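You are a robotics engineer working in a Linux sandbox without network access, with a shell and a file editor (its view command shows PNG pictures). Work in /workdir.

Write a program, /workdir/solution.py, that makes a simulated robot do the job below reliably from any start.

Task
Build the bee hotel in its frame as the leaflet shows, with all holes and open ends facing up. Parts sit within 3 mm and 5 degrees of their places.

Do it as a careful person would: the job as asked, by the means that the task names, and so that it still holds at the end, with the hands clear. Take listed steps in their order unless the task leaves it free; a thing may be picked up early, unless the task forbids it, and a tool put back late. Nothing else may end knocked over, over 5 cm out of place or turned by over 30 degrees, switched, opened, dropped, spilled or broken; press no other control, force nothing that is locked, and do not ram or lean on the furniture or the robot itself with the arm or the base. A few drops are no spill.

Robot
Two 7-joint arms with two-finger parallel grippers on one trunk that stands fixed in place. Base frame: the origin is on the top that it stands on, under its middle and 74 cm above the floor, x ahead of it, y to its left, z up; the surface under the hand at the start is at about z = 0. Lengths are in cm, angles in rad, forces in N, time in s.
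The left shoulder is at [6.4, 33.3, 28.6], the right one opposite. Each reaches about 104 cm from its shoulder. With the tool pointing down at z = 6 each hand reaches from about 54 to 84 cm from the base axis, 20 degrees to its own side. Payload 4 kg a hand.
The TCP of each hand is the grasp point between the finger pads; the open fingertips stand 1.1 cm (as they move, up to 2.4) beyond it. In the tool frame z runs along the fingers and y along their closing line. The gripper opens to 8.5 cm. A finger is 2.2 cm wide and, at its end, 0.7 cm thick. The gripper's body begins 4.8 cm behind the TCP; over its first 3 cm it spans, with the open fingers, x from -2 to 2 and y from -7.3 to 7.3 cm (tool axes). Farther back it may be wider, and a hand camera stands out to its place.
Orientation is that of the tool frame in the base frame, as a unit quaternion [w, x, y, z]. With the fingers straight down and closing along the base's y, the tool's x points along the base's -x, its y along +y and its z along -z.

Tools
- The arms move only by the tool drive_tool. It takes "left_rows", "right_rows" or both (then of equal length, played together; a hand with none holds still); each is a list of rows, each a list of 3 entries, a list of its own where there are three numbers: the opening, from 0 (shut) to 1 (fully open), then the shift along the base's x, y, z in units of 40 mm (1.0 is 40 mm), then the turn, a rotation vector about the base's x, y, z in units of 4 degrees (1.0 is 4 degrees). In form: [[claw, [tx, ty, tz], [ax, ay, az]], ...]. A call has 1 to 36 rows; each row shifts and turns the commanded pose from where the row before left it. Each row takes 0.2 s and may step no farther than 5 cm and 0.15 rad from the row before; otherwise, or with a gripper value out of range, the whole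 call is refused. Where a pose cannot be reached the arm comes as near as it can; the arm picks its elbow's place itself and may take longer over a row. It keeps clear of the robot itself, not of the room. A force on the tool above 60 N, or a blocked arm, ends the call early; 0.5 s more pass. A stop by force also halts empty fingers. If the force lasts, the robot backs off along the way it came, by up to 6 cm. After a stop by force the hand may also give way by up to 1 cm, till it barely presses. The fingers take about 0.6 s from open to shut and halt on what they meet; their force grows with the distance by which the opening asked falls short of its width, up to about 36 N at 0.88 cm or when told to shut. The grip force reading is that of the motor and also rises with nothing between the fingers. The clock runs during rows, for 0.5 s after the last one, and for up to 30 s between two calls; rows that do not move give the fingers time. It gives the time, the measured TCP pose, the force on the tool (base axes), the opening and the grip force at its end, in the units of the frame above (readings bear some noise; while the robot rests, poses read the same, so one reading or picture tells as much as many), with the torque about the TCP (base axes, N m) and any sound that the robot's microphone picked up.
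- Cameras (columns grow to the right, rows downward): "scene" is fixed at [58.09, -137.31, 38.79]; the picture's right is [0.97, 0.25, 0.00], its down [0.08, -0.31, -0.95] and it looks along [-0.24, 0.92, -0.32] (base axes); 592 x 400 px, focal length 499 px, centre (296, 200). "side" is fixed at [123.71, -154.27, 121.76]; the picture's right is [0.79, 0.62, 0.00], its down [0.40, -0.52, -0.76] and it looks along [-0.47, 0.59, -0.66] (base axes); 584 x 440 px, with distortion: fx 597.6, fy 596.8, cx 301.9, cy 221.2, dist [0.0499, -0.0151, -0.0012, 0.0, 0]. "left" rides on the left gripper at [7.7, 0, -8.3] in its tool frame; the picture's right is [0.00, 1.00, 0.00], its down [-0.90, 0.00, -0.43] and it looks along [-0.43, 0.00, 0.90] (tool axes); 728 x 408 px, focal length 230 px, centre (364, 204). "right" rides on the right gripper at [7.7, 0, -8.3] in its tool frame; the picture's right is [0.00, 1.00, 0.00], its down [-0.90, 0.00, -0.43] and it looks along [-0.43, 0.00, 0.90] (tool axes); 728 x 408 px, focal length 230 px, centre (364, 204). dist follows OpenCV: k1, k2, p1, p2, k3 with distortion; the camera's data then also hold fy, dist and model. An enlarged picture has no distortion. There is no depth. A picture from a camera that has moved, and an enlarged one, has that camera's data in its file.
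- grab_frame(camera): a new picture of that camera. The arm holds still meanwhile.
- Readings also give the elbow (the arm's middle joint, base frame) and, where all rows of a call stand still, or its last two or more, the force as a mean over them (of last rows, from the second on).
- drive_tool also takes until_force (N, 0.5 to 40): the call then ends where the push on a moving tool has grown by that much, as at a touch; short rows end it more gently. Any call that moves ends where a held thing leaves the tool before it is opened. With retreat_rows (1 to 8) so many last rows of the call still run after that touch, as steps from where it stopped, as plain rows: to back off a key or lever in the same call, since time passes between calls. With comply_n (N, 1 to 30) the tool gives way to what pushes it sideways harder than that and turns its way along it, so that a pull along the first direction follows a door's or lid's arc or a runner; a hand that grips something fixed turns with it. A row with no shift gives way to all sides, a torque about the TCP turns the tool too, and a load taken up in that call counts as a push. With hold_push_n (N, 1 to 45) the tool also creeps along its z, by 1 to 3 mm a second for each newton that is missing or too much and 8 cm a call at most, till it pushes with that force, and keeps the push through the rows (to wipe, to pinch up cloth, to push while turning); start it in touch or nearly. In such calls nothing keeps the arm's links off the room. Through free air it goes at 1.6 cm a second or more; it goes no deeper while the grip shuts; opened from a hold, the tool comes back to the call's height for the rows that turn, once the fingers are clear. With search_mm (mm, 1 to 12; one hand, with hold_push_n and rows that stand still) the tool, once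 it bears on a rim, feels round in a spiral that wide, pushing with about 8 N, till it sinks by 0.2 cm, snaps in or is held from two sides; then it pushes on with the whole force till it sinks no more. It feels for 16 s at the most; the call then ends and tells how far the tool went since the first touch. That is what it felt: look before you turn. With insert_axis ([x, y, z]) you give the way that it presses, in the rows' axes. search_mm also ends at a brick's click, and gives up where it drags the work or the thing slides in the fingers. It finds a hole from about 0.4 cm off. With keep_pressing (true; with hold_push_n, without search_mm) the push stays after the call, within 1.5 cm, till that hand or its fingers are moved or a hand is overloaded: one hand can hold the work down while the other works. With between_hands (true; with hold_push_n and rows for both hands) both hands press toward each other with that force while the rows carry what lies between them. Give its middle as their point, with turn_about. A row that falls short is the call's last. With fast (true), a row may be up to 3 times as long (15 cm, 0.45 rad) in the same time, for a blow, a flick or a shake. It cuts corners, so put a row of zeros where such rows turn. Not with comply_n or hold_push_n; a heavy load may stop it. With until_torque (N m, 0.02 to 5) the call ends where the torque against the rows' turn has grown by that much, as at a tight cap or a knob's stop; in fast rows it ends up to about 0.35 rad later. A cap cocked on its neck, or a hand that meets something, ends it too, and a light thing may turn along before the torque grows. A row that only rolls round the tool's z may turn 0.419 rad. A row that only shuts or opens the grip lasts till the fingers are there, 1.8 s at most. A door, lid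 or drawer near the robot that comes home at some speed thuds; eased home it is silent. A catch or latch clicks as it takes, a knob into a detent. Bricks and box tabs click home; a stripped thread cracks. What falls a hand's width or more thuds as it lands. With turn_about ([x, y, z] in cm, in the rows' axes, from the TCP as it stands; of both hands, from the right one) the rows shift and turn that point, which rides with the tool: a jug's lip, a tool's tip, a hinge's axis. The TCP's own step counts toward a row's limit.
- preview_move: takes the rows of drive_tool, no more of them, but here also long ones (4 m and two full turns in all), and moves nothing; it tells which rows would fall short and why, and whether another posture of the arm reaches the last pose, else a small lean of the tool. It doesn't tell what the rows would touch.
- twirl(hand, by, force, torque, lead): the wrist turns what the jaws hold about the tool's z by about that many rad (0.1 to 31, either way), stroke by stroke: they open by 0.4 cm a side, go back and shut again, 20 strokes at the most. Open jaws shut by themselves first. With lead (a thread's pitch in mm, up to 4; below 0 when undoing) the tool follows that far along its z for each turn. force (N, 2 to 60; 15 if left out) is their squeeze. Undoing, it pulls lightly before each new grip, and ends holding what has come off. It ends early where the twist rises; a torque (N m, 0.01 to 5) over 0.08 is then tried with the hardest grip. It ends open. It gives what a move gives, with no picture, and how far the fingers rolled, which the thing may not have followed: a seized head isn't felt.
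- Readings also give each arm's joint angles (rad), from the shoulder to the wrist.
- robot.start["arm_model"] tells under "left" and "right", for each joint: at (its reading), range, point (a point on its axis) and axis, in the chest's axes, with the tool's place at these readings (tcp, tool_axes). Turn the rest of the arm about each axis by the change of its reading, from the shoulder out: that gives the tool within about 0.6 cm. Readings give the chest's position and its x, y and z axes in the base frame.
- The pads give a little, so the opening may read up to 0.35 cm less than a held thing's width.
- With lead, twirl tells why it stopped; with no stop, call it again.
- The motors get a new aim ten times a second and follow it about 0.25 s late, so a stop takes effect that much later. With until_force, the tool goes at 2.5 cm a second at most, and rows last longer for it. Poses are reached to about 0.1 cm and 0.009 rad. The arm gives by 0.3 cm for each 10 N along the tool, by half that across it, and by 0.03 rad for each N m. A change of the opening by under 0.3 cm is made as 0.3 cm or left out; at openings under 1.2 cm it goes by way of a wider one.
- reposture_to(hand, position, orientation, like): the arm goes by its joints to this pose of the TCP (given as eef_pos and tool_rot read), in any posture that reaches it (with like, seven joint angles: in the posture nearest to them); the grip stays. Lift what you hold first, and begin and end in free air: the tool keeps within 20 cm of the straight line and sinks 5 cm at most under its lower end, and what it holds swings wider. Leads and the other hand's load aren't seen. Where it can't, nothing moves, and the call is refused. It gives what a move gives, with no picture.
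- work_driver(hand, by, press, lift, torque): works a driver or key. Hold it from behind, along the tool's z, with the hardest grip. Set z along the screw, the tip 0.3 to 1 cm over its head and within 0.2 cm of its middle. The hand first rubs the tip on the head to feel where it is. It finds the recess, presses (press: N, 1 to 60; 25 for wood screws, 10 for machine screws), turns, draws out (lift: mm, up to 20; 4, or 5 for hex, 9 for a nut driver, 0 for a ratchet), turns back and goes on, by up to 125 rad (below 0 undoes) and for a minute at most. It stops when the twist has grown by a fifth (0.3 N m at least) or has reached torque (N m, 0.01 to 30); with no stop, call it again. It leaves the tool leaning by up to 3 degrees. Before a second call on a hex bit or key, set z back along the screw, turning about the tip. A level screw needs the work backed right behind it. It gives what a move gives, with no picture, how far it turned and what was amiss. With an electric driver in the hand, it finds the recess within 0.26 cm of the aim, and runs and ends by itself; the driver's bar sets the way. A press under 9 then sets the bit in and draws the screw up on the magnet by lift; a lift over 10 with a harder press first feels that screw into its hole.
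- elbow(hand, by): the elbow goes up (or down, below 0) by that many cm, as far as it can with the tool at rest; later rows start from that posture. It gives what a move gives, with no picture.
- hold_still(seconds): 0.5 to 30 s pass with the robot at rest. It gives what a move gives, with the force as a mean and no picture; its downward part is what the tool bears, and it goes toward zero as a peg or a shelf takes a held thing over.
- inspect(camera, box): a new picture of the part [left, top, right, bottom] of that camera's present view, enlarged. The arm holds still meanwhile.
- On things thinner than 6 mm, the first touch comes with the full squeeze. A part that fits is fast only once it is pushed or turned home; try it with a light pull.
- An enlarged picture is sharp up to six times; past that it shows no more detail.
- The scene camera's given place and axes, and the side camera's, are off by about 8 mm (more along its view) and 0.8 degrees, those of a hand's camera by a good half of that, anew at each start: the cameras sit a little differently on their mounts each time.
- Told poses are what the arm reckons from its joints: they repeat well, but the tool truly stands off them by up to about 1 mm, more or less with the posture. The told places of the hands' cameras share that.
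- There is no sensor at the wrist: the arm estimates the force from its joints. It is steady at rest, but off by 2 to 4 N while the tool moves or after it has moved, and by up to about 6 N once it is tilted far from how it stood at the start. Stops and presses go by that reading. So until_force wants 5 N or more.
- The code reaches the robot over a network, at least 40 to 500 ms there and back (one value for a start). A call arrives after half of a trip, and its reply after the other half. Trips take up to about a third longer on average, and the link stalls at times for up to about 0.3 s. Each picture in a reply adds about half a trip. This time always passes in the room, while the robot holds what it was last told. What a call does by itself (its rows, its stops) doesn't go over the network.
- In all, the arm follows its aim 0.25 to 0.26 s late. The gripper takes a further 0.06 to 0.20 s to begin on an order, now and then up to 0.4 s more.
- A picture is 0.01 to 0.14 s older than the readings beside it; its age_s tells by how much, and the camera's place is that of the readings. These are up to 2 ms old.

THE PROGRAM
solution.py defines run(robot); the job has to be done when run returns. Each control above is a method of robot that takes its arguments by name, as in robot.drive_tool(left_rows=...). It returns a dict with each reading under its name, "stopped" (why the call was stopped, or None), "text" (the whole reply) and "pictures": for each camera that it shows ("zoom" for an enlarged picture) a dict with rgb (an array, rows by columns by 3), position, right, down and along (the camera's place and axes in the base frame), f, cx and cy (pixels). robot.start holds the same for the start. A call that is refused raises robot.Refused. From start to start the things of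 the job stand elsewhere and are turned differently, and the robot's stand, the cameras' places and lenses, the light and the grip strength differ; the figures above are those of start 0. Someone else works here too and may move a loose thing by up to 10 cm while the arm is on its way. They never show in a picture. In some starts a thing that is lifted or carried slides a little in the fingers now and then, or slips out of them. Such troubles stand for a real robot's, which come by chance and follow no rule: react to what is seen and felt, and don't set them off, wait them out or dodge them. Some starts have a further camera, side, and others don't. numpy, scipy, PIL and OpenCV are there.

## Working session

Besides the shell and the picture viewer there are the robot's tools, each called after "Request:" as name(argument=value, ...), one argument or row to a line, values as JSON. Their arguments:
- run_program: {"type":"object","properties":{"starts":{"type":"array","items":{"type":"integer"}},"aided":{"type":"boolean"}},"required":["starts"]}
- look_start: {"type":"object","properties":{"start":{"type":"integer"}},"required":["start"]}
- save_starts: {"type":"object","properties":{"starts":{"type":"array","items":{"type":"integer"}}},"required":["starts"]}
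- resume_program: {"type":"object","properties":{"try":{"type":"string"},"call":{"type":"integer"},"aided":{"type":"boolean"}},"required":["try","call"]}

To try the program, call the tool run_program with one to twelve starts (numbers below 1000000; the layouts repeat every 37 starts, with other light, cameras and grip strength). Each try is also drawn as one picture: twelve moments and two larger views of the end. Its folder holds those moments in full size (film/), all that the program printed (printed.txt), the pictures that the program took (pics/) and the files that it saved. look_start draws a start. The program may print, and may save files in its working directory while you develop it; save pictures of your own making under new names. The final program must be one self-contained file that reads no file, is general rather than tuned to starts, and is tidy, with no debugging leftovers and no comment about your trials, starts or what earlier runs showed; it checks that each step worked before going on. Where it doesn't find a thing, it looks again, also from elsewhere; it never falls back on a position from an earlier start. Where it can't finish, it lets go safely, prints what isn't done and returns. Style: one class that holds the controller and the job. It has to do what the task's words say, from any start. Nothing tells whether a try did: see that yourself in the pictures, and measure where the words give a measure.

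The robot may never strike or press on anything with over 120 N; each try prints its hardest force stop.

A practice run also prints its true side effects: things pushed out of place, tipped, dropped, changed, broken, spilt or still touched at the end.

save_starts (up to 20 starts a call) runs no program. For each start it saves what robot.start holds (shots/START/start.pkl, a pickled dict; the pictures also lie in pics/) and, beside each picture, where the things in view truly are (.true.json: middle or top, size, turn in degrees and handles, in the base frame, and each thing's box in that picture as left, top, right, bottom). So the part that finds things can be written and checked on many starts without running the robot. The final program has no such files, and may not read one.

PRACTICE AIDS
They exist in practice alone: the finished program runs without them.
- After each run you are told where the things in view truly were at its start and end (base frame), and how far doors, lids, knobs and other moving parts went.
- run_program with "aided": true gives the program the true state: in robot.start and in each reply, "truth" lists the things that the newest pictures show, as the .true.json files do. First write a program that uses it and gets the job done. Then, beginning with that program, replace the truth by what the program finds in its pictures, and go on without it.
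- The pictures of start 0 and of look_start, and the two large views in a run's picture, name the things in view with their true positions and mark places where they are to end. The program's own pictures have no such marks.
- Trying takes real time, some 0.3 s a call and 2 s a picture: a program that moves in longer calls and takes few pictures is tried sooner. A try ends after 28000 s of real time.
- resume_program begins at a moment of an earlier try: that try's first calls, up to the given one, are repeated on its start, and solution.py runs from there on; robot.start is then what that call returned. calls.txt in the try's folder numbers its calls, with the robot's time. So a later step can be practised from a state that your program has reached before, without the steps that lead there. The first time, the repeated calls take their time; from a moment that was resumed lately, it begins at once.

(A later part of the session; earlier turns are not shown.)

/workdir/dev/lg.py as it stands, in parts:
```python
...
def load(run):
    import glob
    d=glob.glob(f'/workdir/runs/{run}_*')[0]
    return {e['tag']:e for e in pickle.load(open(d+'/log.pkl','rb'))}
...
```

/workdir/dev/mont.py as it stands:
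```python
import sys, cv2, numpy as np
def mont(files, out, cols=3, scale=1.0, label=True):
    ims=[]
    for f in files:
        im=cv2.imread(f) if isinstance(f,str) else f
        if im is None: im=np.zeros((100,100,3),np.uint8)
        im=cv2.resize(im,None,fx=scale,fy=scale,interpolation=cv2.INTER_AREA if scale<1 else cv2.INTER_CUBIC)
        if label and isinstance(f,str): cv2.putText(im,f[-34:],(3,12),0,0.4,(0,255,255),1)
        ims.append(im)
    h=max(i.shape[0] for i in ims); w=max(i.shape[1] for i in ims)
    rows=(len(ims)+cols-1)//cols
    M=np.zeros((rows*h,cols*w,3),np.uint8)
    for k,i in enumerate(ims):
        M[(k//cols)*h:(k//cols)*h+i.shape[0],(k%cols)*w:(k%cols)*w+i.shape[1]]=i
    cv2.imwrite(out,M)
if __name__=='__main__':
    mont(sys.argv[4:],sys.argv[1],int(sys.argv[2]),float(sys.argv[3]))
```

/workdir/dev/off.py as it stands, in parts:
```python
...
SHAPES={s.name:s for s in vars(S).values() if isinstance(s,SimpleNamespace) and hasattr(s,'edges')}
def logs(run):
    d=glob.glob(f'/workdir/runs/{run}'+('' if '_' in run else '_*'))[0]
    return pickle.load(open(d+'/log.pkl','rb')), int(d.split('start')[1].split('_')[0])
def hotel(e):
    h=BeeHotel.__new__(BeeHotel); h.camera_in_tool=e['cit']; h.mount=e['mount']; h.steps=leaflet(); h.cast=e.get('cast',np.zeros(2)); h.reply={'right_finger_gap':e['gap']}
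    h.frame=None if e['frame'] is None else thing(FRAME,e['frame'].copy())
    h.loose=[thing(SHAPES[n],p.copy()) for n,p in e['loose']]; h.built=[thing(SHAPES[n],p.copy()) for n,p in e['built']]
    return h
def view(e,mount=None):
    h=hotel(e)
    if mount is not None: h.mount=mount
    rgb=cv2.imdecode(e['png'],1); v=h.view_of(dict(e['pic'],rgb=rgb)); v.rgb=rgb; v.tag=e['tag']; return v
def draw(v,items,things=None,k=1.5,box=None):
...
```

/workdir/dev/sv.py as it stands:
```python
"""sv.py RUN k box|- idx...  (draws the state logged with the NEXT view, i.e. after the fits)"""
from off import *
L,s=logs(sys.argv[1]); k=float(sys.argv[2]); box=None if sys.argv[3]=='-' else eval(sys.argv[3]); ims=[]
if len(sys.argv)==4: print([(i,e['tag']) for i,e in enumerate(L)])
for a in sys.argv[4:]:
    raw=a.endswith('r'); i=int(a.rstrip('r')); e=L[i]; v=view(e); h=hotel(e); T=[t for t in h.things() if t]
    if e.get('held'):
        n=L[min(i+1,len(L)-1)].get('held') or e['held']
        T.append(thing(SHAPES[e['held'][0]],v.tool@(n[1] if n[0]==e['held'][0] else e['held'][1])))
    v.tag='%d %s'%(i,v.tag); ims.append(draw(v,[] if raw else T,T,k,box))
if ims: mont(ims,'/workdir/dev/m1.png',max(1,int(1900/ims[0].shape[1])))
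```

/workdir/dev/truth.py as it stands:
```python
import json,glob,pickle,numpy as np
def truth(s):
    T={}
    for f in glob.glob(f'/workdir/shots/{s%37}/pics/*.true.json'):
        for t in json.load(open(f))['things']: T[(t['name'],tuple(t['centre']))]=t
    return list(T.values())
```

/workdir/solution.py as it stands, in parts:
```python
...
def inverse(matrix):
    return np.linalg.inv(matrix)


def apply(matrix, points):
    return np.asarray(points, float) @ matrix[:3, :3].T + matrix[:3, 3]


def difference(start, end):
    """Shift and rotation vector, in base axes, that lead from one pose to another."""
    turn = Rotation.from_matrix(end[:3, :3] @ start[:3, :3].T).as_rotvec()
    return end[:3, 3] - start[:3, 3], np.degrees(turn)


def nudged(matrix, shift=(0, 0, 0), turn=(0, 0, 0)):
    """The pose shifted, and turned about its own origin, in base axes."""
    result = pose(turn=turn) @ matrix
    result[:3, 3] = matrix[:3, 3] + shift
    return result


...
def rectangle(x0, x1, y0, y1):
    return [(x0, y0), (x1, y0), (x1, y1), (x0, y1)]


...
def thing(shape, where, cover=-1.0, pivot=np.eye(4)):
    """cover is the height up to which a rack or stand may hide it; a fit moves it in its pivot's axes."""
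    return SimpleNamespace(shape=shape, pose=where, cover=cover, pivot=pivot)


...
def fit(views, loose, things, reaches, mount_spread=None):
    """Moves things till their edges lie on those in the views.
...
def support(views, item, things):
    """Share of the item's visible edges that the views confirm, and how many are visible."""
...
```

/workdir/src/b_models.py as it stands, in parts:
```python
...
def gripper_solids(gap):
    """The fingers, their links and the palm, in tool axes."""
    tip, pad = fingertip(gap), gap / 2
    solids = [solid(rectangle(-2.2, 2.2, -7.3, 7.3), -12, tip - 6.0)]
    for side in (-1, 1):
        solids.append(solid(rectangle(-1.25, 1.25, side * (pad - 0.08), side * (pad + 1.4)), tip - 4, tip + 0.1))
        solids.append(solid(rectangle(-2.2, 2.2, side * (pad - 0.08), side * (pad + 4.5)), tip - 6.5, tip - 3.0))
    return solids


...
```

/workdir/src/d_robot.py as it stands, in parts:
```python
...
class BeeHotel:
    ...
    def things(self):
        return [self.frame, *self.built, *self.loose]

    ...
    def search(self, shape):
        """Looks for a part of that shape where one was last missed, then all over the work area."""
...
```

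```bash
cd /workdir/runs; for s in 1 3 4 5; do echo "##### $s"; sed -n '1,/== step 2/p' 015_start$s/notes.txt | grep -v "frame \[" | cut -c1-130 | head -42; done
```

```text
##### 1
== step 0 t 46.60 #11
pick grooved shelf 1.71 0 0 [ 41.62 -79.05   0.6 ] #11
  seen [-0.03  0.1   0.08] (0.99,149) #12
  seen [-0.   -0.03 -0.01] (0.99,87) #13
    gap 1.01 #13
    slid? (0.94,105) (0.74,114) [-0.21 -0.08 -0.38  0.54  3.28 -0.09] #14
    in hand [-0.01 -0.08 -0.   -0.12 -0.22 -0.39] (0.94,105) #14
    slid? (0.94,110) (0.94,109) [-0.2  -0.09 -0.15 -0.35 -2.32 -0.22] #15
    in hand [-0.05 -0.09  0.13 -0.37  0.   -0.24] (0.94,110) #15
    aligned 7 [ 0.07  0.02  0.04 -0.07 -0.34 -0.08] #15
  entry 0 0.00 [ 0.05  0.01 -0.99 -0.07 -0.34 -0.08] #15
    in hand [-0.05 -0.1   0.22 -0.39  0.48 -0.15] (0.95,112) #16
  seated 0.00 [ 0.03 -0.08 -0.27 -0.06  0.46 -0.33] #16
  check [ 0.   -0.05 -0.03 -0.23 -0.01  0.23] (0.86,211) #17
== step 1 t 110.60 #17
pick plain shelf 5.44 0 0 [ 36.59 -79.06   0.6 ] #17
  seen [ 0.    0.14 -0.1 ] (1.00,128) #18
  seen [ 0.02 -0.06  0.55] (0.89,80) #19
    gap 1.01 #19
    slid? (0.89,94) (0.95,93) [-0.51  0.01 -1.23  0.33 -4.67  0.15] #20
    in hand [-0.51  0.01 -1.23  0.33 -4.67  0.15] (0.95,93) #20
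    in hand [-0.41 -0.   -1.3   0.62 -3.21  0.27] (0.98,92) #21
    aligned 7 [ 0.1  -0.01 -0.06 -0.12 -0.18 -0.05] #21
  entry 0 0.00 [ 0.07 -0.09 -0.69 -0.12  0.3  -0.13] #21
    slid? (0.88,91) (0.94,117) [ 0.53 -0.06 -1.17  1.03  6.25  0.28] #22
    in hand [ 0.53 -0.06 -1.17  1.03  6.25  0.28] (0.94,117) #22
  seated 3.96 [-0.91 -0.1   4.26 -0.51  9.37 -0.11] #22
  check [ 0.24 -0.23  0.01 -0.47  0.12 -0.36] (0.78,184) #23
== step 2 t 155.00 #23
##### 3
== step 0 t 38.30 #11
pick grooved shelf 1.71 0 0 [ 41.55 -79.1    0.6 ] #11
  seen [-0.03  0.08  0.16] (0.97,149) #12
  seen [ 0.04 -0.02 -0.15] (0.99,90) #13
    gap 1.01 #13
LOST LookupError('the grooved shelf slipped out of the fingers') stopped in row 4 (right hand): the held thing left the tool; the 
  search grooved shelf None [array([ 42.1, -79.1,   0.6])] #17
pick grooved shelf 1.71 0 0 [ 42.06 -79.12   0.6 ] #17
  seen [ 0.04 -0.04 -0.08] (0.92,149) #18
  seen [-0.   -0.01 -0.33] (0.80,79) #19
    gap 1.01 #19
    slid? (0.32,131) (0.19,148) [ -0.91   0.02   1.31   0.   -15.89  -0.05] #20
    in hand [-0.15 -0.2  -0.13  0.03 -0.44 -0.06] (0.32,131) #20
    slid? (0.32,128) (0.51,97) [ -2.95  -0.45  -1.73   1.28 -18.08  -0.24] #21
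    in hand [ -2.95  -0.45  -1.73   1.28 -18.08  -0.24] (0.51,97) #21
    aligned 1 [-0.04  0.02 -0.03 -0.01 -0.03  0.03] #21
  entry 0 0.00 [ 0.02  0.03 -0.89 -0.01 -0.03  0.03] #21
    slid? (0.68,96) (0.67,92) [-2.07 -0.46 -2.17  1.5  -5.66 -0.65] #22
    in hand [ -3.04  -0.46  -1.7    1.94 -18.51  -0.39] (0.68,96) #22
  seated 3.76 [ 0.06  0.02  4.04 -0.52  0.1   0.51] #22
  check [-0.17 -0.12  0.01 -0.65 -0.05  1.38] (0.60,155) #23
== step 1 t 113.10 #23
pick plain shelf 5.44 0 0 [ 36.52 -79.11   0.6 ] #23
  seen [-0.01  0.13  0.19] (0.99,128) #24
  seen [ 0.   -0.04 -0.08] (1.00,82) #25
    gap 1.01 #25
    slid? (0.99,98) (0.99,95) [-0.2   0.01 -0.32  0.13 -2.22 -0.26] #26
    in hand [ 0.01  0.01 -0.08  0.11  0.01 -0.25] (0.99,98) #26
    slid? (0.96,96) (0.97,91) [-0.38  0.02 -0.73  0.06 -3.89  0.06] #27
    in hand [ 0.06  0.01 -0.27  0.06  0.78  0.11] (0.96,96) #27
    aligned 1 [-0.03  0.01 -0.04 -0.09 -0.02 -0.  ] #27
  entry 0 0.00 [-0.01  0.04 -0.77 -0.09 -0.02 -0.  ] #27
    slid? (0.94,125) (0.94,103) [-0.2   0.   -0.57  0.07 -1.78  0.21] #28
    in hand [ 0.07 -0.01 -0.3   0.07  1.05  0.33] (0.94,125) #28
  seated 0.00 [-0.03 -0.02  0.28 -0.1   0.73 -0.22] #28
  check [ 0.03 -0.02 -0.01 -0.19  0.14 -0.23] (0.94,189) #29
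== step 2 t 141.20 #29
##### 4
== step 0 t 37.00 #11
pick grooved shelf 1.71 0 0 [ 41.56 -79.06   0.6 ] #11
  seen [-0.04 -0.01 -0.02] (0.99,135) #12
  seen [-0.01  0.05 -0.26] (0.97,89) #13
    gap 1.00 #13
    slid? (0.95,66) (0.98,65) [-0.2  -0.03 -0.13  0.08 -2.3  -0.35] #14
    in hand [-0.2  -0.03 -0.13  0.08 -2.3  -0.35] (0.98,65) #14
    slid? (0.94,64) (0.98,65) [ 0.03 -0.03  0.02  0.1   0.02 -0.36] #15
    in hand [ 0.03 -0.03  0.02  0.1   0.02 -0.36] (0.98,65) #15
    aligned 7 [ 0.03 -0.02  0.    0.09  0.13  0.17] #15
  entry 0 0.00 [ 0.02 -0.07 -0.65 -0.15  0.7   0.34] #15
    in hand [ 0.18 -0.04 -0.1   0.13  1.75 -0.35] (0.98,64) #16
  seated 2.29 [-0.1  -0.03  2.59  0.14  1.61  0.33] #16
  check [ 0.1  -0.13  0.04 -0.01 -0.08  0.84] (0.51,129) #17
== step 1 t 94.20 #17
pick plain shelf 5.49 0 0 [ 36.54 -79.08   0.6 ] #17
  seen [-0.05  0.05 -0.29] (0.98,106) #18
  seen [-0.   -0.04  0.38] (0.95,70) #19
    gap 1.00 #19
    slid? (0.98,53) (1.00,47) [-0.19  0.03 -0.44 -0.01 -1.78  0.12] #20
    in hand [ 0.04  0.04 -0.16 -0.01  0.5   0.05] (0.98,53) #20
    in hand [ 0.02  0.04 -0.19 -0.01  0.37  0.03] (1.00,51) #21
    aligned 9 [-0.06 -0.04  0.04 -0.27  0.32 -0.3 ] #21
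  entry 0 0.00 [-0.03  0.01 -0.91 -0.19  0.24 -0.14] #21
    in hand [ 0.01  0.03 -0.18 -0.01  0.27 -0.01] (0.98,50) #22
  seated 0.00 [-0.09 -0.05  0.15 -0.19  0.46 -0.02] #22
  check [ 0.01 -0.01 -0.04  0.    0.01  0.01] (1.00,106) #23
== step 2 t 130.90 #23
##### 5
== step 0 t 41.00 #11
pick grooved shelf 1.71 0 0 [ 41.5  -79.08   0.6 ] #11
  seen [ 0.05  0.09 -0.16] (0.98,131) #12
  seen [-0.02  0.03  0.09] (0.97,76) #13
    gap 1.01 #13
    slid? (0.92,59) (0.95,57) [-0.19 -0.01 -0.3  -0.07 -2.91  0.06] #14
    in hand [-0.19 -0.01 -0.3  -0.07 -2.91  0.06] (0.95,57) #14
    slid? (0.93,64) (0.89,63) [-0.32 -0.01 -0.36 -0.12 -3.99  0.11] #15
    in hand [-0.03 -0.01 -0.33 -0.14 -1.85  0.14] (0.93,64) #15
    aligned 4 [-0.02  0.   -0.03 -0.06  0.14 -0.11] #15
  entry 0 0.00 [-0.08  0.09 -1.08  0.27  0.46  0.04] #15
    slid? (0.93,65) (0.88,59) [-0.59 -0.   -0.69 -0.13 -8.39  0.09] #16
    in hand [-0.14 -0.   -0.14 -0.22 -2.91  0.19] (0.93,65) #16
  seated 0.00 [ 0.03  0.02  0.11  0.43 -0.19 -0.18] #16
  check [ 0.04 -0.03 -0.03  0.1   0.11  0.01] (0.97,130) #17
== step 1 t 96.30 #17
pick plain shelf 5.81 0 0 [ 36.48 -79.09   0.6 ] #17
  seen [ 0.05  0.22 -0.04] (1.00,106) #18
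  seen [ 0.01 -0.11 -0.08] (0.96,70) #19
    gap 1.01 #19
    slid? (0.94,57) (0.98,54) [-0.43 -0.01 -0.63  0.   -4.28 -0.02] #20
    in hand [-0.43 -0.01 -0.63  0.   -4.28 -0.02] (0.98,54) #20
    slid? (0.90,54) (0.92,52) [ -0.91   0.01  -1.36   0.02 -10.55  -0.2 ] #21
    in hand [-0.36 -0.01 -0.63  0.01 -3.31 -0.03] (0.90,54) #21
    aligned 6 [-0.02  0.   -0.03  0.12  0.1   0.02] #21
  entry 0 0.00 [-0.09 -0.08 -0.76  0.04  0.67  0.02] #21
    in hand [-0.23 -0.02 -0.79  0.   -0.79  0.13] (0.90,53) #22
  seated 3.06 [-0.15 -0.06  3.37  0.19  2.71 -0.21] #22
  check [ 0.02  0.07  0.02 -0.36 -0.   -1.35] (0.44,177) #23
== step 2 t 133.00 #23
```

```bash
cd /workdir/dev; python3 sv.py 015_start1 2 "(230,20,500,330)" 19r 20r 22r; python3 - <<'E'
import pickle,glob,numpy as np
np.set_printoptions(precision=2,suppress=True)
for s in range(20):
    f=glob.glob(f'/workdir/shots/{s}/start.pkl')
    if not f: continue
    d=pickle.load(open(f[0],'rb')); P=d['pictures']
    print(s,[(k,np.round(P[k]['position']).astype(int).tolist(),round(P[k]['f']),P[k]['rgb'].shape[1]) for k in P if k in('scene','right','side')])
E
```

```text
0 [('scene', [58, -137, 39], 499, 592), ('right', [29, -55, 43], 230, 728), ('side', [124, -154, 122], 598, 584)]
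1 [('scene', [71, -123, 51], 464, 592), ('right', [10, -66, 42], 230, 728), ('side', [134, -124, 129], 598, 584)]
2 [('scene', [80, -119, 47], 479, 592), ('right', [-1, -81, 37], 230, 728), ('side', [80, -113, 116], 598, 584)]
3 [('scene', [104, 20, 56], 529, 592), ('right', [9, -66, 43], 230, 728), ('side', [103, -171, 121], 598, 584)]
4 [('scene', [100, 26, 34], 531, 592), ('right', [31, -49, 44], 230, 728), ('side', [103, 22, 110], 598, 584)]
5 [('scene', [122, 45, 67], 550, 592), ('right', [32, -54, 43], 230, 728), ('side', [70, -103, 88], 376, 584)]
6 [('scene', [79, -157, 65], 550, 592), ('right', [-1, -81, 38], 230, 728), ('side', [108, -148, 130], 598, 584)]
7 [('scene', [72, 46, 42], 521, 592), ('right', [13, -78, 37], 230, 728), ('side', [99, -102, 72], 466, 584)]
8 [('scene', [95, 27, 39], 550, 592), ('right', [9, -66, 44], 230, 728), ('side', [75, -112, 121], 530, 584)]
9 [('scene', [81, -119, 57], 413, 592), ('right', [9, -66, 41], 230, 728), ('side', [125, -141, 127], 598, 584)]
10 [('scene', [81, -164, 52], 550, 592), ('right', [13, -78, 38], 230, 728), ('side', [84, -97, 86], 396, 584)]
11 [('scene', [83, -157, 62], 550, 592), ('right', [13, -78, 38], 230, 728), ('side', [112, 84, 103], 598, 584)]
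12 [('scene', [85, 34, 43], 550, 592), ('right', [13, -78, 38], 230, 728), ('side', [61, -99, 94], 419, 584)]
13 [('scene', [66, -136, 36], 488, 592), ('right', [13, -78, 35], 230, 728), ('side', [118, -162, 119], 598, 584)]
14 [('scene', [78, -162, 56], 550, 592), ('right', [-1, -80, 39], 230, 728), ('side', [77, -92, 88], 429, 584)]
15 [('scene', [77, -121, 54], 430, 592), ('right', [13, -78, 38], 230, 728), ('side', [94, -101, 122], 598, 584)]
16 [('scene', [110, -127, 70], 550, 592), ('right', [13, -78, 36], 230, 728), ('side', [92, -161, 117], 598, 584)]
17 [('scene', [72, -123, 50], 454, 592), ('right', [13, -78, 39], 230, 728), ('side', [97, -149, 133], 598, 584)]
18 [('scene', [65, -128, 58], 462, 592), ('right', [13, -78, 38], 230, 728), ('side', [110, 5, 69], 489, 584)]
19 [('scene', [59, 44, 34], 458, 592), ('right', [13, -78, 38], 230, 728), ('side', [71, -103, 92], 349, 584)]
```

View /workdir/dev/m1.png

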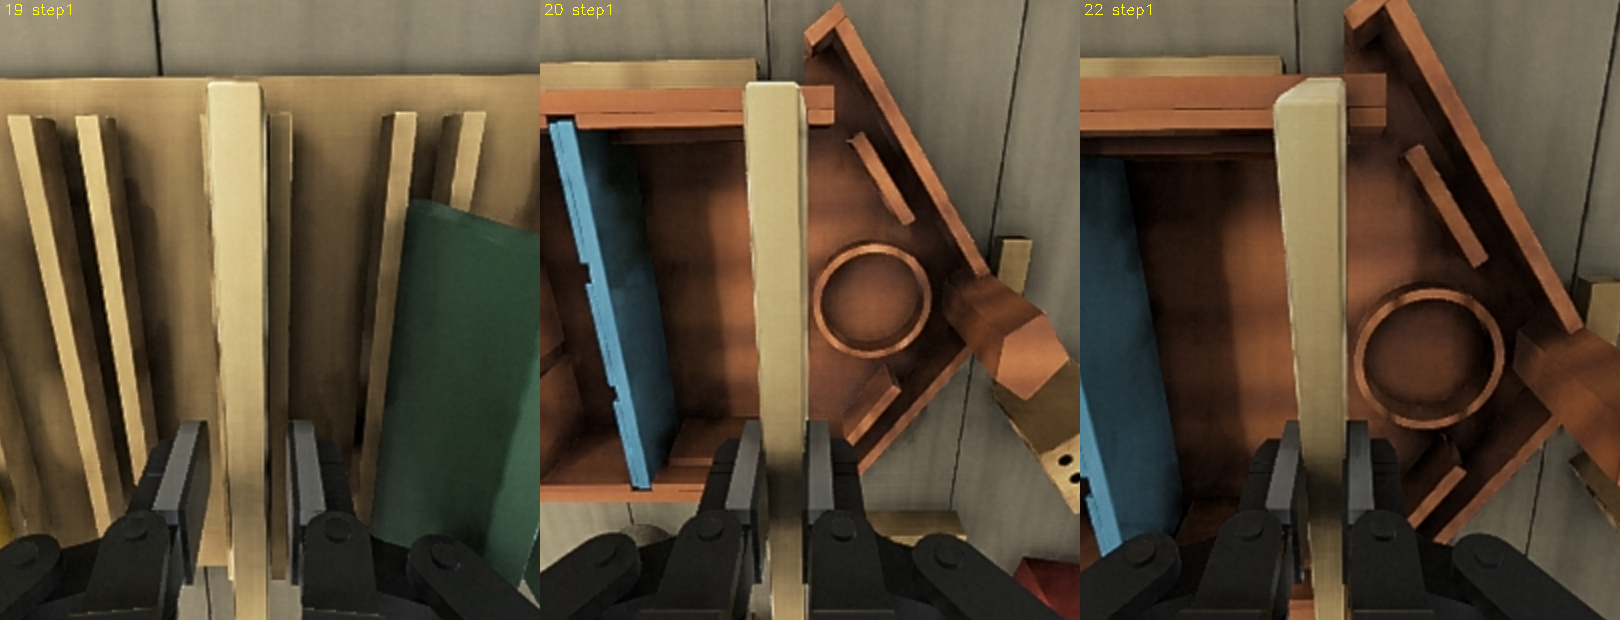

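```bash
cd /workdir/runs; python3 - <<'E'
import re
for s in (7,2,10):
    print('#####',s)
    step=None
    for l in open(f'015_start{s}/notes.txt'):
        l=l.rstrip()
        if l.startswith('== step'): step=l.split()[2]
        m=re.search(r'in hand \[(.*?)\] \((.*?),',l)
        if m:
            v=[float(x) for x in m.group(1).split()]
            if max(map(abs,v[:3]))>0.3 or max(map(abs,v[3:]))>2.5 or float(m.group(2))<0.8: print(step,l[:100])
        elif l.startswith(('LOST','FAILED','STOP','  search','  gone','  gauge')): print(step,l[:60],l[-25:] if len(l)>85 else '')
        elif l.startswith('  entry') and (float(l.split()[2])>0.29): print(step,l[:100])
        elif l.startswith('  seated') and (float(l.split()[1])>0.2): print(step,l[:100])
        elif l.startswith('  check') and float(re.search(r'\((.*?),',l).group(1))<0.7: print(step,l[:100])
E
```

```text
##### 7
2 LOST LookupError('the divider slipped out of the fingers') s  46.52 -83.7   10.36] #25
2     in hand [-0.4  -0.13 -0.6   0.03 -5.3  -0.35] (1.00,58) #30
3     in hand [-0.47 -0.1  -0.48 -0.25 -4.23 -0.02] (1.00,57) #38
4   gauge [48.71 48.33] [ 58.2  -39.4    0.09] 51.94 #41 
4 LOST LookupError('the drilled block slipped out of the finge  58.08 -39.37  11.78] #43
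4 STOP stopped in row 14 (right hand): the arm was blocked (ar  now the measured one #43
4   gauge [ nan 48.6] [ 19.47 -24.07   0.09] 59.49 #45 
5   search drilled block None [] #51 
5   search drilled block 37.00 [array([ 57.8, -39.8,  -0. ])]  
5   gauge [48.74 48.33] [ 58.92 -34.51   0.11] 64.85 #63 
5 STOP stopped in row 4 (right hand): the held thing left the   now the measured one #65
5 LOST LookupError('the drilled block slipped out of the finge  49.35 -43.19  19.78] #65
5   search drilled block None [array([ 58.7, -34.4,   0. ])] # 
5   gauge [48.71 48.32] [ 58.71 -34.43   0.1 ] 67.41 #71 
7     in hand [ 0.11  0.02 -0.43 -1.24  0.99  0.78] (0.73,208) #88
7   seated 1.11 [ 0.17 -0.07  1.29 -2.61 -0.48 -0.72] #88
7   check [-0.15 -0.13  0.05 -0.24 -0.04  0.37] (0.58,328) #89
10 LOST LookupError('the thick cane slipped out of the fingers'  [34.99 -7.87 19.93] #103
11   search thick cane None [] #109 
11   search thick cane 37.00 [] #117 
11   search thick cane 44.00 [] #125 
11   search thick cane 32.00 [] #133 
11 FAILED RuntimeError('no thick cane was found') #133 
12 LOST LookupError('the thin cane slipped out of the fingers') 40.23 -37.98  20.65] #135
##### 2
4   gauge [48.75 48.4 ] [15.36 -2.6   0.11] 45.34 #37 
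5   gauge [48.23 48.64] [ 35.52 -30.22   0.14] 2.22 #45 
15     in hand [-0.08 -0.04  0.35 -0.04  1.62  0.02] (0.97,65) #109
15   entry 0 0.52 [ 0.05 -0.   -0.38  0.3  -0.21  0.4 ] #109
15     in hand [-0.11 -0.05  0.32  0.03  1.07 -0.  ] (0.91,62) #110
15   entry 1 0.57 [ 0.02 -0.12 -0.33 -0.2  -0.02 -0.2 ] #110
15   entry 2 0.60 [ 0.03 -0.01 -0.3   0.07 -0.23 -0.06] #111
15   entry 3 0.68 [-0.01 -0.09 -0.22 -0.06 -0.   -0.14] #112
15     in hand [-0.09 -0.06  0.39  0.09  1.9  -0.02] (0.94,64) #113
15   entry 4 0.48 [-0.02  0.01 -0.42 -0.11  0.18  0.29] #113
15 FAILED RuntimeError('no entry') #113 
##### 10
4   gauge [48.25 48.65] [ 30.69 -11.45   0.11] 109.41 #37 
5   gauge [48.24   nan] [ 15.32 -42.39   0.03] 47.84 #45 
11   entry 0 0.65 [ 0.01 -0.02 -0.25 -0.12 -0.05  0.02] #91
```

```bash
cd /workdir/runs; python3 - <<'E'
import pickle,numpy as np
np.set_printoptions(precision=1,suppress=True,linewidth=200)
for s in (7,3,8,4):
    T=pickle.load(open(f'015_start{s}/trace.pkl','rb'))
    for i,t in enumerate(T):
        if t[-1] and ('left the tool' in t[-1] or 'blocked' in t[-1]):
            print('--',s,t[0])
            for u in T[i-2:i+1]: print('  ',u[1],'t',u[3],np.array(u[4]),'gap',u[8],'F',np.array(u[7]),(u[-1] or '')[:70])
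E
grep -A3 "== step 1[2-5]" 015_start7/notes.txt | grep "pick\|seen"; grep -A4 "LOST.*thin" 015_start7/notes.txt | cut -c1-100
```

```text
-- 7 step4
   5 t 232.9 [ 58.1 -39.4   8.2] gap 6.09 F [ 0.5 -0.7  1.7] 
   2 t 235.6 [ 58.1 -39.4   8.2] gap 4.84 F [ 0.7 -0.4  0.4] 
   15 t 241.0 [ 18.6 -30.9  13.7] gap 8.53 F [-0.2  0.4 -1. ] stopped in row 14 (right hand): the arm was blocked (arm near the robo
-- 7 step5
   5 t 323.4 [ 58.9 -34.5   8.3] gap 6.12 F [-1.9 -0.1 -0.5] 
   2 t 326.0 [ 58.9 -34.5   8.3] gap 4.87 F [-0.9 -0.2  1.3] 
   4 t 327.6 [ 58.9 -34.5  11.8] gap 3.6 F [ 0.   1.  -1.8] stopped in row 4 (right hand): the held thing left the tool; the comma
-- 3 step5
   2 t 238.0 [ 49.1 -55.6  14.8] gap 5.4 F [0.7 1.8 0. ] 
   2 t 239.0 [ 49.1 -55.6  14.8] gap 5.4 F [ 0.9  1.7 -0.1] 
   25 t 243.9 [ 14.  -23.4  13.3] gap 8.47 F [-0.1  2.3  1. ] stopped in row 18 (right hand): the arm was blocked (arm near the robo
-- 8 step7
   2 t 393.8 [ 42.5 -48.2  11.1] gap 1.2 F [ 7.9 33.  19.5] 
   2 t 394.9 [ 42.5 -48.2  11. ] gap 1.2 F [ 9.3 32.8 21.9] 
   2 t 396.4 [ 42.4 -48.1  10.9] gap 1.2 F [ 0.7 -0.4 -2.1] stopped in row 2 (right hand): the arm was blocked; the commanded pose
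-- 8 step7
   2 t 408.1 [ 42.4 -48.5  11.2] gap 1.29 F [-0.4 41.1 32.3] 
   2 t 409.1 [ 42.4 -48.5  11.2] gap 1.29 F [-0.3 40.5 32.6] 
   2 t 410.7 [ 42.4 -48.4  11.4] gap 1.2 F [1.5 2.8 1.7] stopped in row 2 (right hand): the arm was blocked; the commanded pose
-- 8 step7
   2 t 420.4 [ 42.4 -48.6  11.4] gap 1.24 F [-2.2 40.5 26.8] 
   2 t 421.4 [ 42.4 -48.5  11.3] gap 1.29 F [-4.5 40.2 30.2] 
   2 t 422.9 [ 42.4 -48.3  11.3] gap 1.2 F [0.4 3.2 2. ] stopped in row 2 (right hand): the arm was blocked; the commanded pose
-- 8 step7
   2 t 434.8 [ 42.4 -48.5  11.4] gap 1.29 F [-2.9 42.4 28.9] 
   2 t 435.8 [ 42.4 -48.4  11.2] gap 1.29 F [-4.9 43.7 30.9] 
   2 t 437.4 [ 42.5 -48.3  11.3] gap 1.2 F [-0.6  3.6  0.2] stopped in row 2 (right hand): the arm was blocked; the commanded pose
-- 8 step7
   2 t 448.9 [ 42.4 -48.5  11.3] gap 1.29 F [-1.7 41.9 31.4] 
   2 t 449.9 [ 42.5 -48.4  11.2] gap 1.29 F [-4.5 43.8 35.1] 
   2 t 451.5 [ 42.5 -48.3  11.3] gap 1.2 F [-0.8  6.1  2.1] stopped in row 2 (right hand): the arm was blocked; the commanded pose
pick thin cane 9.37 195 0 [ 35.02 -23.69   0.  ] #133
  seen [-0.05  0.   -0.  ] (0.91,55) #134
  seen [-0.04 -0.   -0.  ] (0.95,55) #135
pick thin cane 3.02 210 0 [ 35.02 -12.07   0.  ] #141
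  seen [-0.08 -0.02 -0.  ] (0.91,55) #142
  seen [-0.02 -0.01 -0.  ] (1.00,55) #143
pick thin cane 2.19 195 0 [ 29.  -29.5   0. ] #147
  seen [-0.02  0.02 -0.  ] (0.85,55) #148
  seen [-0.05 -0.03 -0.  ] (0.96,55) #149
pick thin cane 3.24 180 0 [ 39.79 -35.11  -0.  ] #153
  seen [-0.08  0.06  0.  ] (0.94,55) #154
  seen [-0.01 -0.03 -0.  ] (0.91,55) #155
LOST LookupError('the divider slipped out of the fingers') stopped in row 4 (right hand): the held t
pick divider 1.67 0 0 [ 46.59 -74.42   0.6 ] #25
  seen [-0.03  0.11  0.13] (0.98,60) #26
  seen [-0.03  0.02 -0.25] (1.00,48) #27
    gap 0.81 #27
--
LOST LookupError('the drilled block slipped out of the fingers') stopped in row 4 (right hand): the 
pick drilled block 10.24 180 15 [ 19.44 -24.12   0.  ] #43
STOP stopped in row 14 (right hand): the arm was blocked (arm near the robot's body); the commanded 
  seen [0.02 0.04 0.23] (1.00,130) #44
  gauge [ nan 48.6] [ 19.47 -24.07   0.09] 59.49 #45
--
LOST LookupError('the thick cane slipped out of the fingers') stopped in row 3 (right hand): the hel
pick thick cane 10.36 210 33 [ 12.47 -28.63   0.  ] #103
  seen [0.01 0.02 0.  ] (0.95,94) #104
  seen [-0.03 -0.01  0.  ] (0.92,94) #105
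    gap 2.41 #105
--
LOST LookupError('the thin cane slipped out of the fingers') stopped in row 14 (right hand): the hel
pick thin cane 9.37 210 0 [ 28.99 -17.88  -0.  ] #135
  seen [-0.03  0.    0.  ] (0.96,55) #136
  seen [-0.02 -0.04 -0.  ] (0.97,55) #137
    gap 1.68 #137
```

```bash
cd /workdir/dev; python3 - <<'E'
from off import *
ims=[]
for run,idx in (('015_start3',(19,20,21)),('015_start8',(19,20,21)),):
    L,s=logs(run)
    for i in idx:
        v=view(L[i]); v.tag='%s %d'%(run,i); ims.append(draw(v,[],[],1.25,(170,0,560,408)))
mont(ims,'m1.png',3)
E
grep -v "frame \[" ../runs/015_start8/notes.txt | sed -n 5,22p | cut -c1-120
```

```text
    gap 0.99 #13
LOST LookupError('the grooved shelf slipped out of the fingers') stopped in row 4 (right hand): the held thing left the 
  search grooved shelf None [array([ 41.6, -79.1,   0.6])] #17
pick grooved shelf 1.71 0 0 [ 41.6  -79.05   0.6 ] #17
  seen [ 0.01 -0.03 -0.2 ] (0.98,128) #18
  seen [ 0.01 -0.    0.02] (0.99,76) #19
    gap 0.99 #19
    slid? (0.93,59) (0.96,58) [-0.45 -0.01 -0.45 -0.01 -5.22 -0.01] #20
    in hand [ 0.01 -0.01  0.03 -0.02  0.1  -0.05] (0.93,59) #20
    slid? (0.95,59) (0.98,57) [-0.26 -0.   -0.39 -0.05 -3.43 -0.06] #21
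    in hand [-0.26 -0.   -0.39 -0.05 -3.43 -0.06] (0.98,57) #21
    aligned 1 [-0.01 -0.01 -0.05  0.02 -0.16 -0.08] #21
  entry 0 0.00 [-0.01 -0.08 -0.65 -0.06  0.74 -0.  ] #21
    slid? (0.96,55) (0.98,57) [ 0.28  0.01  0.03 -0.07  3.05 -0.09] #22
    in hand [-0.2   0.   -0.38 -0.06 -2.13 -0.13] (0.96,55) #22
  seated 3.14 [-0.19 -0.07  3.41 -0.13  1.8  -0.09] #22
  check [ 0.01  0.03 -0.02  0.11 -0.01 -1.76] (0.62,132) #23
== step 1 t 121.50 #23
```

View /workdir/dev/m1.png

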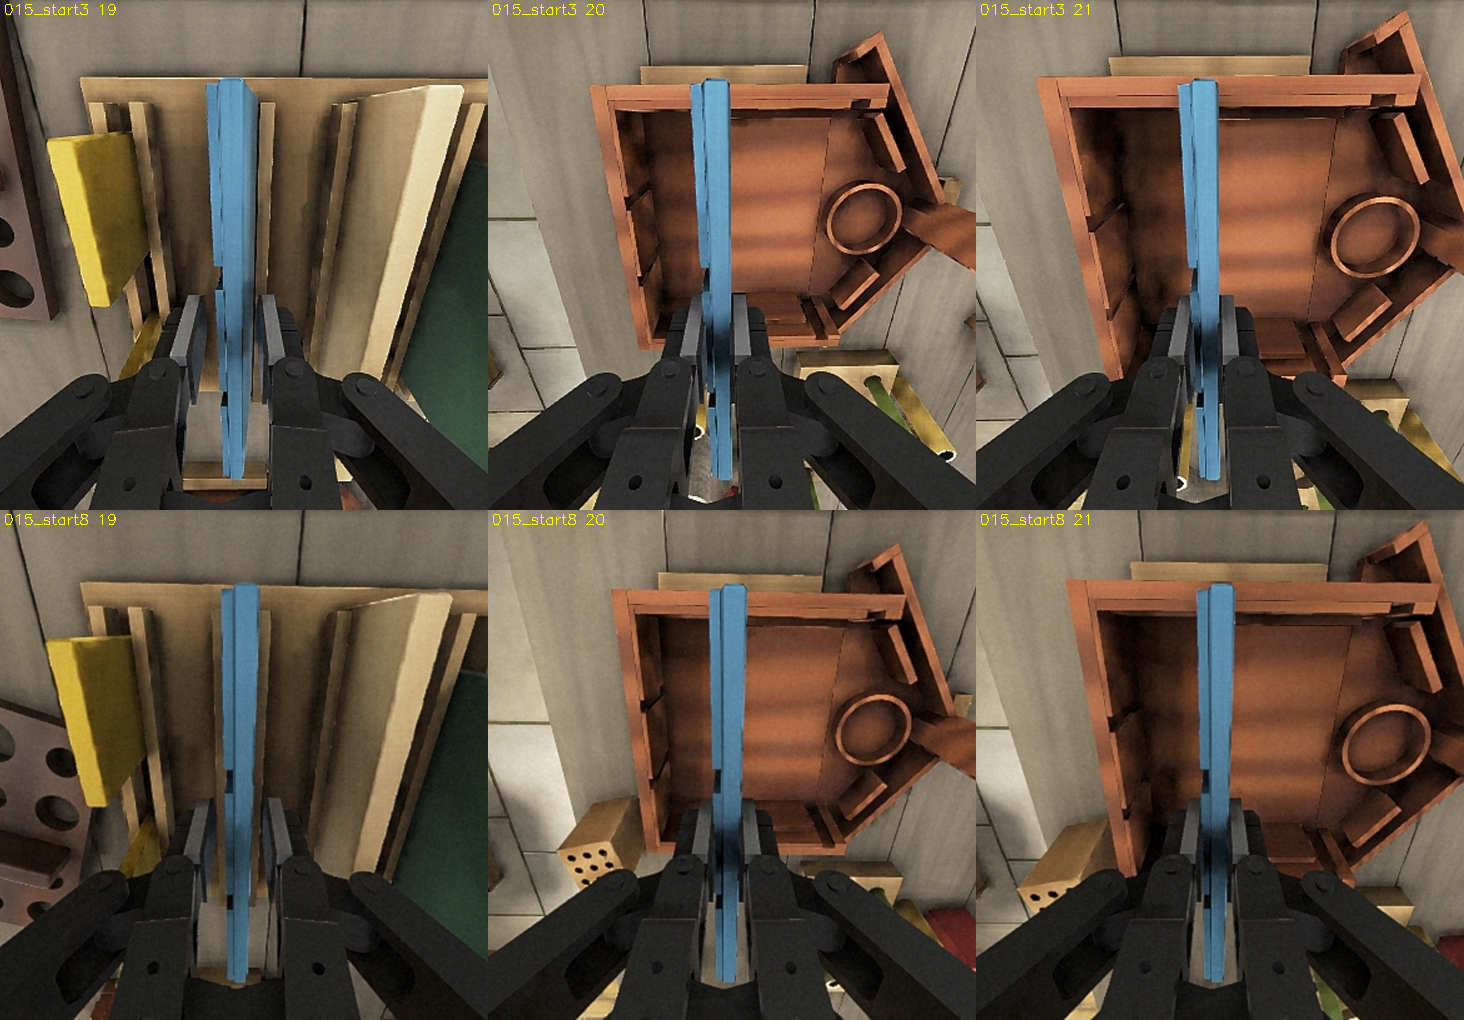

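```bash
cd /workdir; python3 - <<'E'
s=open('src/b_models.py').read()
s=s.replace("rectangle(-2.2, 2.2, -7.3, 7.3), -12, tip - 6.0)]","rectangle(-2.0, 2.0, -7.3, 7.3), -12, -4.8)]")
open('src/b_models.py','w').write(s)
E
cat src/[a-dz]_*.py > solution.py; cd dev; cat > t6.py <<'E'
from off import *
import collections
def centred(h):
    # part pose in tool axes, squared up between the pads
    y=h[1,:3]; 
    return h
rows=collections.defaultdict(list)
for run in ['014']+['015_start%d'%s for s in (1,2,5,6,7,9,10)]:
    L,s=logs(run); prev=None
    for i,e in enumerate(L):
        if e['held'] and not L[i-1]['held']:
            h=hotel(e); v=view(e); shape=SHAPES[e['held'][0]]; g=e['held'][1]
            g=nudged(g,(0,-apply(g,[0,0,shape.height-1])[1],0))
            p=thing(shape,v.tool@g,pivot=inverse(g)); T=[h.frame,*h.built]
            for k in range(3): fit([v],[(p,[0.5,0.1,0.5,0.5,5,0.5])],T,(0.25,0.15,0.1,0.08) if k==0 else (0.1,0.08))
            n=inverse(v.tool)@p.pose; sh,tu=difference(g,n)
            rows[shape.name].append(np.r_[sh,tu,support([v],p,T)[0]])
for k,r in rows.items():
    r=np.array(r); print('%-15s'%k,len(r),'mean',r.mean(0).round(2),'sd',r.std(0).round(2),'max',np.abs(r).max(0)[[0,2,4]].round(2))
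E
python3 t6.py
```

```text
grooved shelf   8 mean [ 0.02 -0.02 -0.   -0.2   0.09  0.03  0.94] sd [0.05 0.04 0.02 0.12 0.25 0.23 0.03] max [0.11 0.04 0.48]
plain shelf     8 mean [ 0.   -0.01 -0.3  -0.04  0.23  0.02  0.94] sd [0.09 0.05 0.15 0.08 0.76 0.25 0.03] max [0.14 0.6  1.37]
divider         16 mean [ 0.07 -0.01 -0.16 -0.04 -0.45 -0.02  0.96] sd [0.06 0.04 0.09 0.35 0.87 0.28 0.04] max [0.23 0.45 2.83]
drilled block   16 mean [ 0.08 -0.01 -0.09 -0.09  0.35  0.02  0.92] sd [0.04 0.04 0.03 0.24 0.12 0.22 0.04] max [0.16 0.16 0.51]
lacewing block  8 mean [ 0.12 -0.05 -0.1   0.15  0.6   0.01  0.94] sd [0.11 0.08 0.05 0.5  0.83 0.27 0.04] max [0.4  0.18 2.71]
cane plate      8 mean [ 0.04 -0.04 -0.11  0.16  0.31 -0.01  0.81] sd [0.08 0.04 0.07 0.18 0.85 0.13 0.25] max [0.23 0.28 2.47]
thick cane      23 mean [-0.   -0.02  0.   -0.18  0.01  0.01  0.96] sd [0.03 0.05 0.04 0.36 0.18 0.08 0.03] max [0.07 0.11 0.51]
thin cane       20 mean [-0.06 -0.03  0.05 -0.07 -0.1   0.    0.94] sd [0.17 0.05 0.14 0.26 0.88 0.03 0.09] max [0.74 0.41 3.51]
log             3 mean [-0.06 -0.04  0.02  0.02 -0.38 -0.    0.91] sd [0.03 0.02 0.   0.04 0.07 0.   0.02] max [0.1  0.02 0.45]
roof board      6 mean [-0.03 -0.04 -0.08  0.01 -0.02 -0.05  0.96] sd [0.04 0.05 0.01 0.31 0.2  0.24 0.02] max [0.09 0.1  0.37]
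```

```bash
cd /workdir/dev; cat > t6.py <<'E'
from off import *
for run in ['015_start%d'%s for s in (1,2,3,4,5,6,7,8,9,10)]:
    L,s=logs(run); g=None
    for i,e in enumerate(L):
        if not e['held']: continue
        h=hotel(e); v=view(e); shape=SHAPES[e['held'][0]]
        if not L[i-1]['held']:
            g=e['held'][1]; g=nudged(g,(0,-apply(g,[0,0,shape.height-1])[1],0)); k0=i
        if i-k0>1: continue
        p=thing(shape,v.tool@g,pivot=inverse(g)); T=[h.frame,*h.built]
        s0=support([v],p,T)[0]
        for k in range(3): fit([v],[(p,[0.5,0.1,0.5,0.5,5,0.5])],T,(0.25,0.15,0.1,0.08) if k==0 else (0.1,0.08))
        n=inverse(v.tool)@p.pose; sh,tu=difference(g,n); s1=support([v],p,T)[0]
        if abs(tu[1])>1.3 or abs(sh[0])>0.25 or s1<0.8 or abs(sh[2])>0.5: print(s,i,i-k0,shape.name,np.r_[sh,tu].round(2),'%.2f %.2f'%(s0,s1))
E
python3 t6.py
```

```text
1 32 0 divider [ 0.23 -0.06 -0.45  1.02 -1.43  0.39] 0.80 0.95
3 26 0 plain shelf [-0.46  0.01 -0.63  0.22 -5.15 -0.38] 0.94 0.98
4 55 1 lacewing block [-0.14  0.09 -0.16 -0.85 -1.95  0.19] 0.68 0.97
5 90 0 thin cane [-0.74 -0.14  0.41  0.3  -3.51 -0.03] 0.28 0.56
5 91 1 thin cane [ -1.98  -0.02   0.16  -0.21 -12.32   0.  ] 0.25 0.67
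6 21 0 plain shelf [ 0.03  0.1  -0.6  -0.18  0.94  0.04] 0.45 0.96
6 22 1 plain shelf [-0.1   0.1  -0.68 -0.17 -0.21  0.03] 0.47 0.90
6 28 1 divider [-0.13  0.03 -0.21  0.25 -2.78 -0.37] 0.84 0.95
6 33 0 divider [ 0.04  0.03 -0.28  0.17 -2.83  0.44] 0.64 0.89
6 34 1 divider [ 0.04  0.05 -0.31  0.18 -3.41  0.39] 0.62 0.85
6 58 1 lacewing block [ 0.05  0.07 -0.09 -0.39  0.73  0.32] 0.68 0.79
8 26 0 plain shelf [ 0.12  0.    0.2  -0.    1.47  0.05] 0.92 0.91
8 69 0 cane plate [ 0.14  0.06 -0.36 -2.2   3.47  0.39] 0.45 0.83
8 70 1 cane plate [ 0.22  0.01 -0.29 -0.79  6.78  0.19] 0.33 0.85
9 32 0 divider [ 0.07  0.04 -0.16 -0.16 -1.83  0.2 ] 0.89 0.92
9 54 0 lacewing block [ 0.4  -0.19 -0.18  1.26  2.71  0.16] 0.55 0.98
9 55 1 lacewing block [ 0.41 -0.08 -0.18  0.54  2.66 -0.09] 0.61 0.97
9 60 0 cane plate [ 0.23 -0.12 -0.28  0.13  2.47 -0.29] 0.16 0.16
9 61 1 cane plate [-0.06 -0.07 -0.05  0.04 -1.09 -0.01] 0.15 0.16
```

```bash
cd /workdir/dev; cat > pv.py <<'E'
"""pv.py k box run:idx[r] ...   overlay of logged state"""
from off import *
k=float(sys.argv[1]); box=eval(sys.argv[2]); ims=[]
for a in sys.argv[3:]:
    run,i=a.split(':'); raw=i.endswith('r'); i=int(i.rstrip('r')); L,s=logs(run); e=L[i]; v=view(e); h=hotel(e); T=[t for t in h.things() if t]
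    if e.get('held'): T.append(thing(SHAPES[e['held'][0]],v.tool@e['held'][1]))
    v.tag='%s %d %s'%(run,i,v.tag); ims.append(draw(v,[] if raw else T,T,k,box))
mont(ims,'/workdir/dev/m1.png',max(1,int(1600/ims[0].shape[1])))
E
python3 pv.py 1.6 "(250,90,480,400)" 015_start5:89r 015_start5:90r 015_start6:20r 015_start6:21r 015_start1:31r 015_start1:32r 015_start9:53r 015_start9:54r
```

```text
(no output)
```

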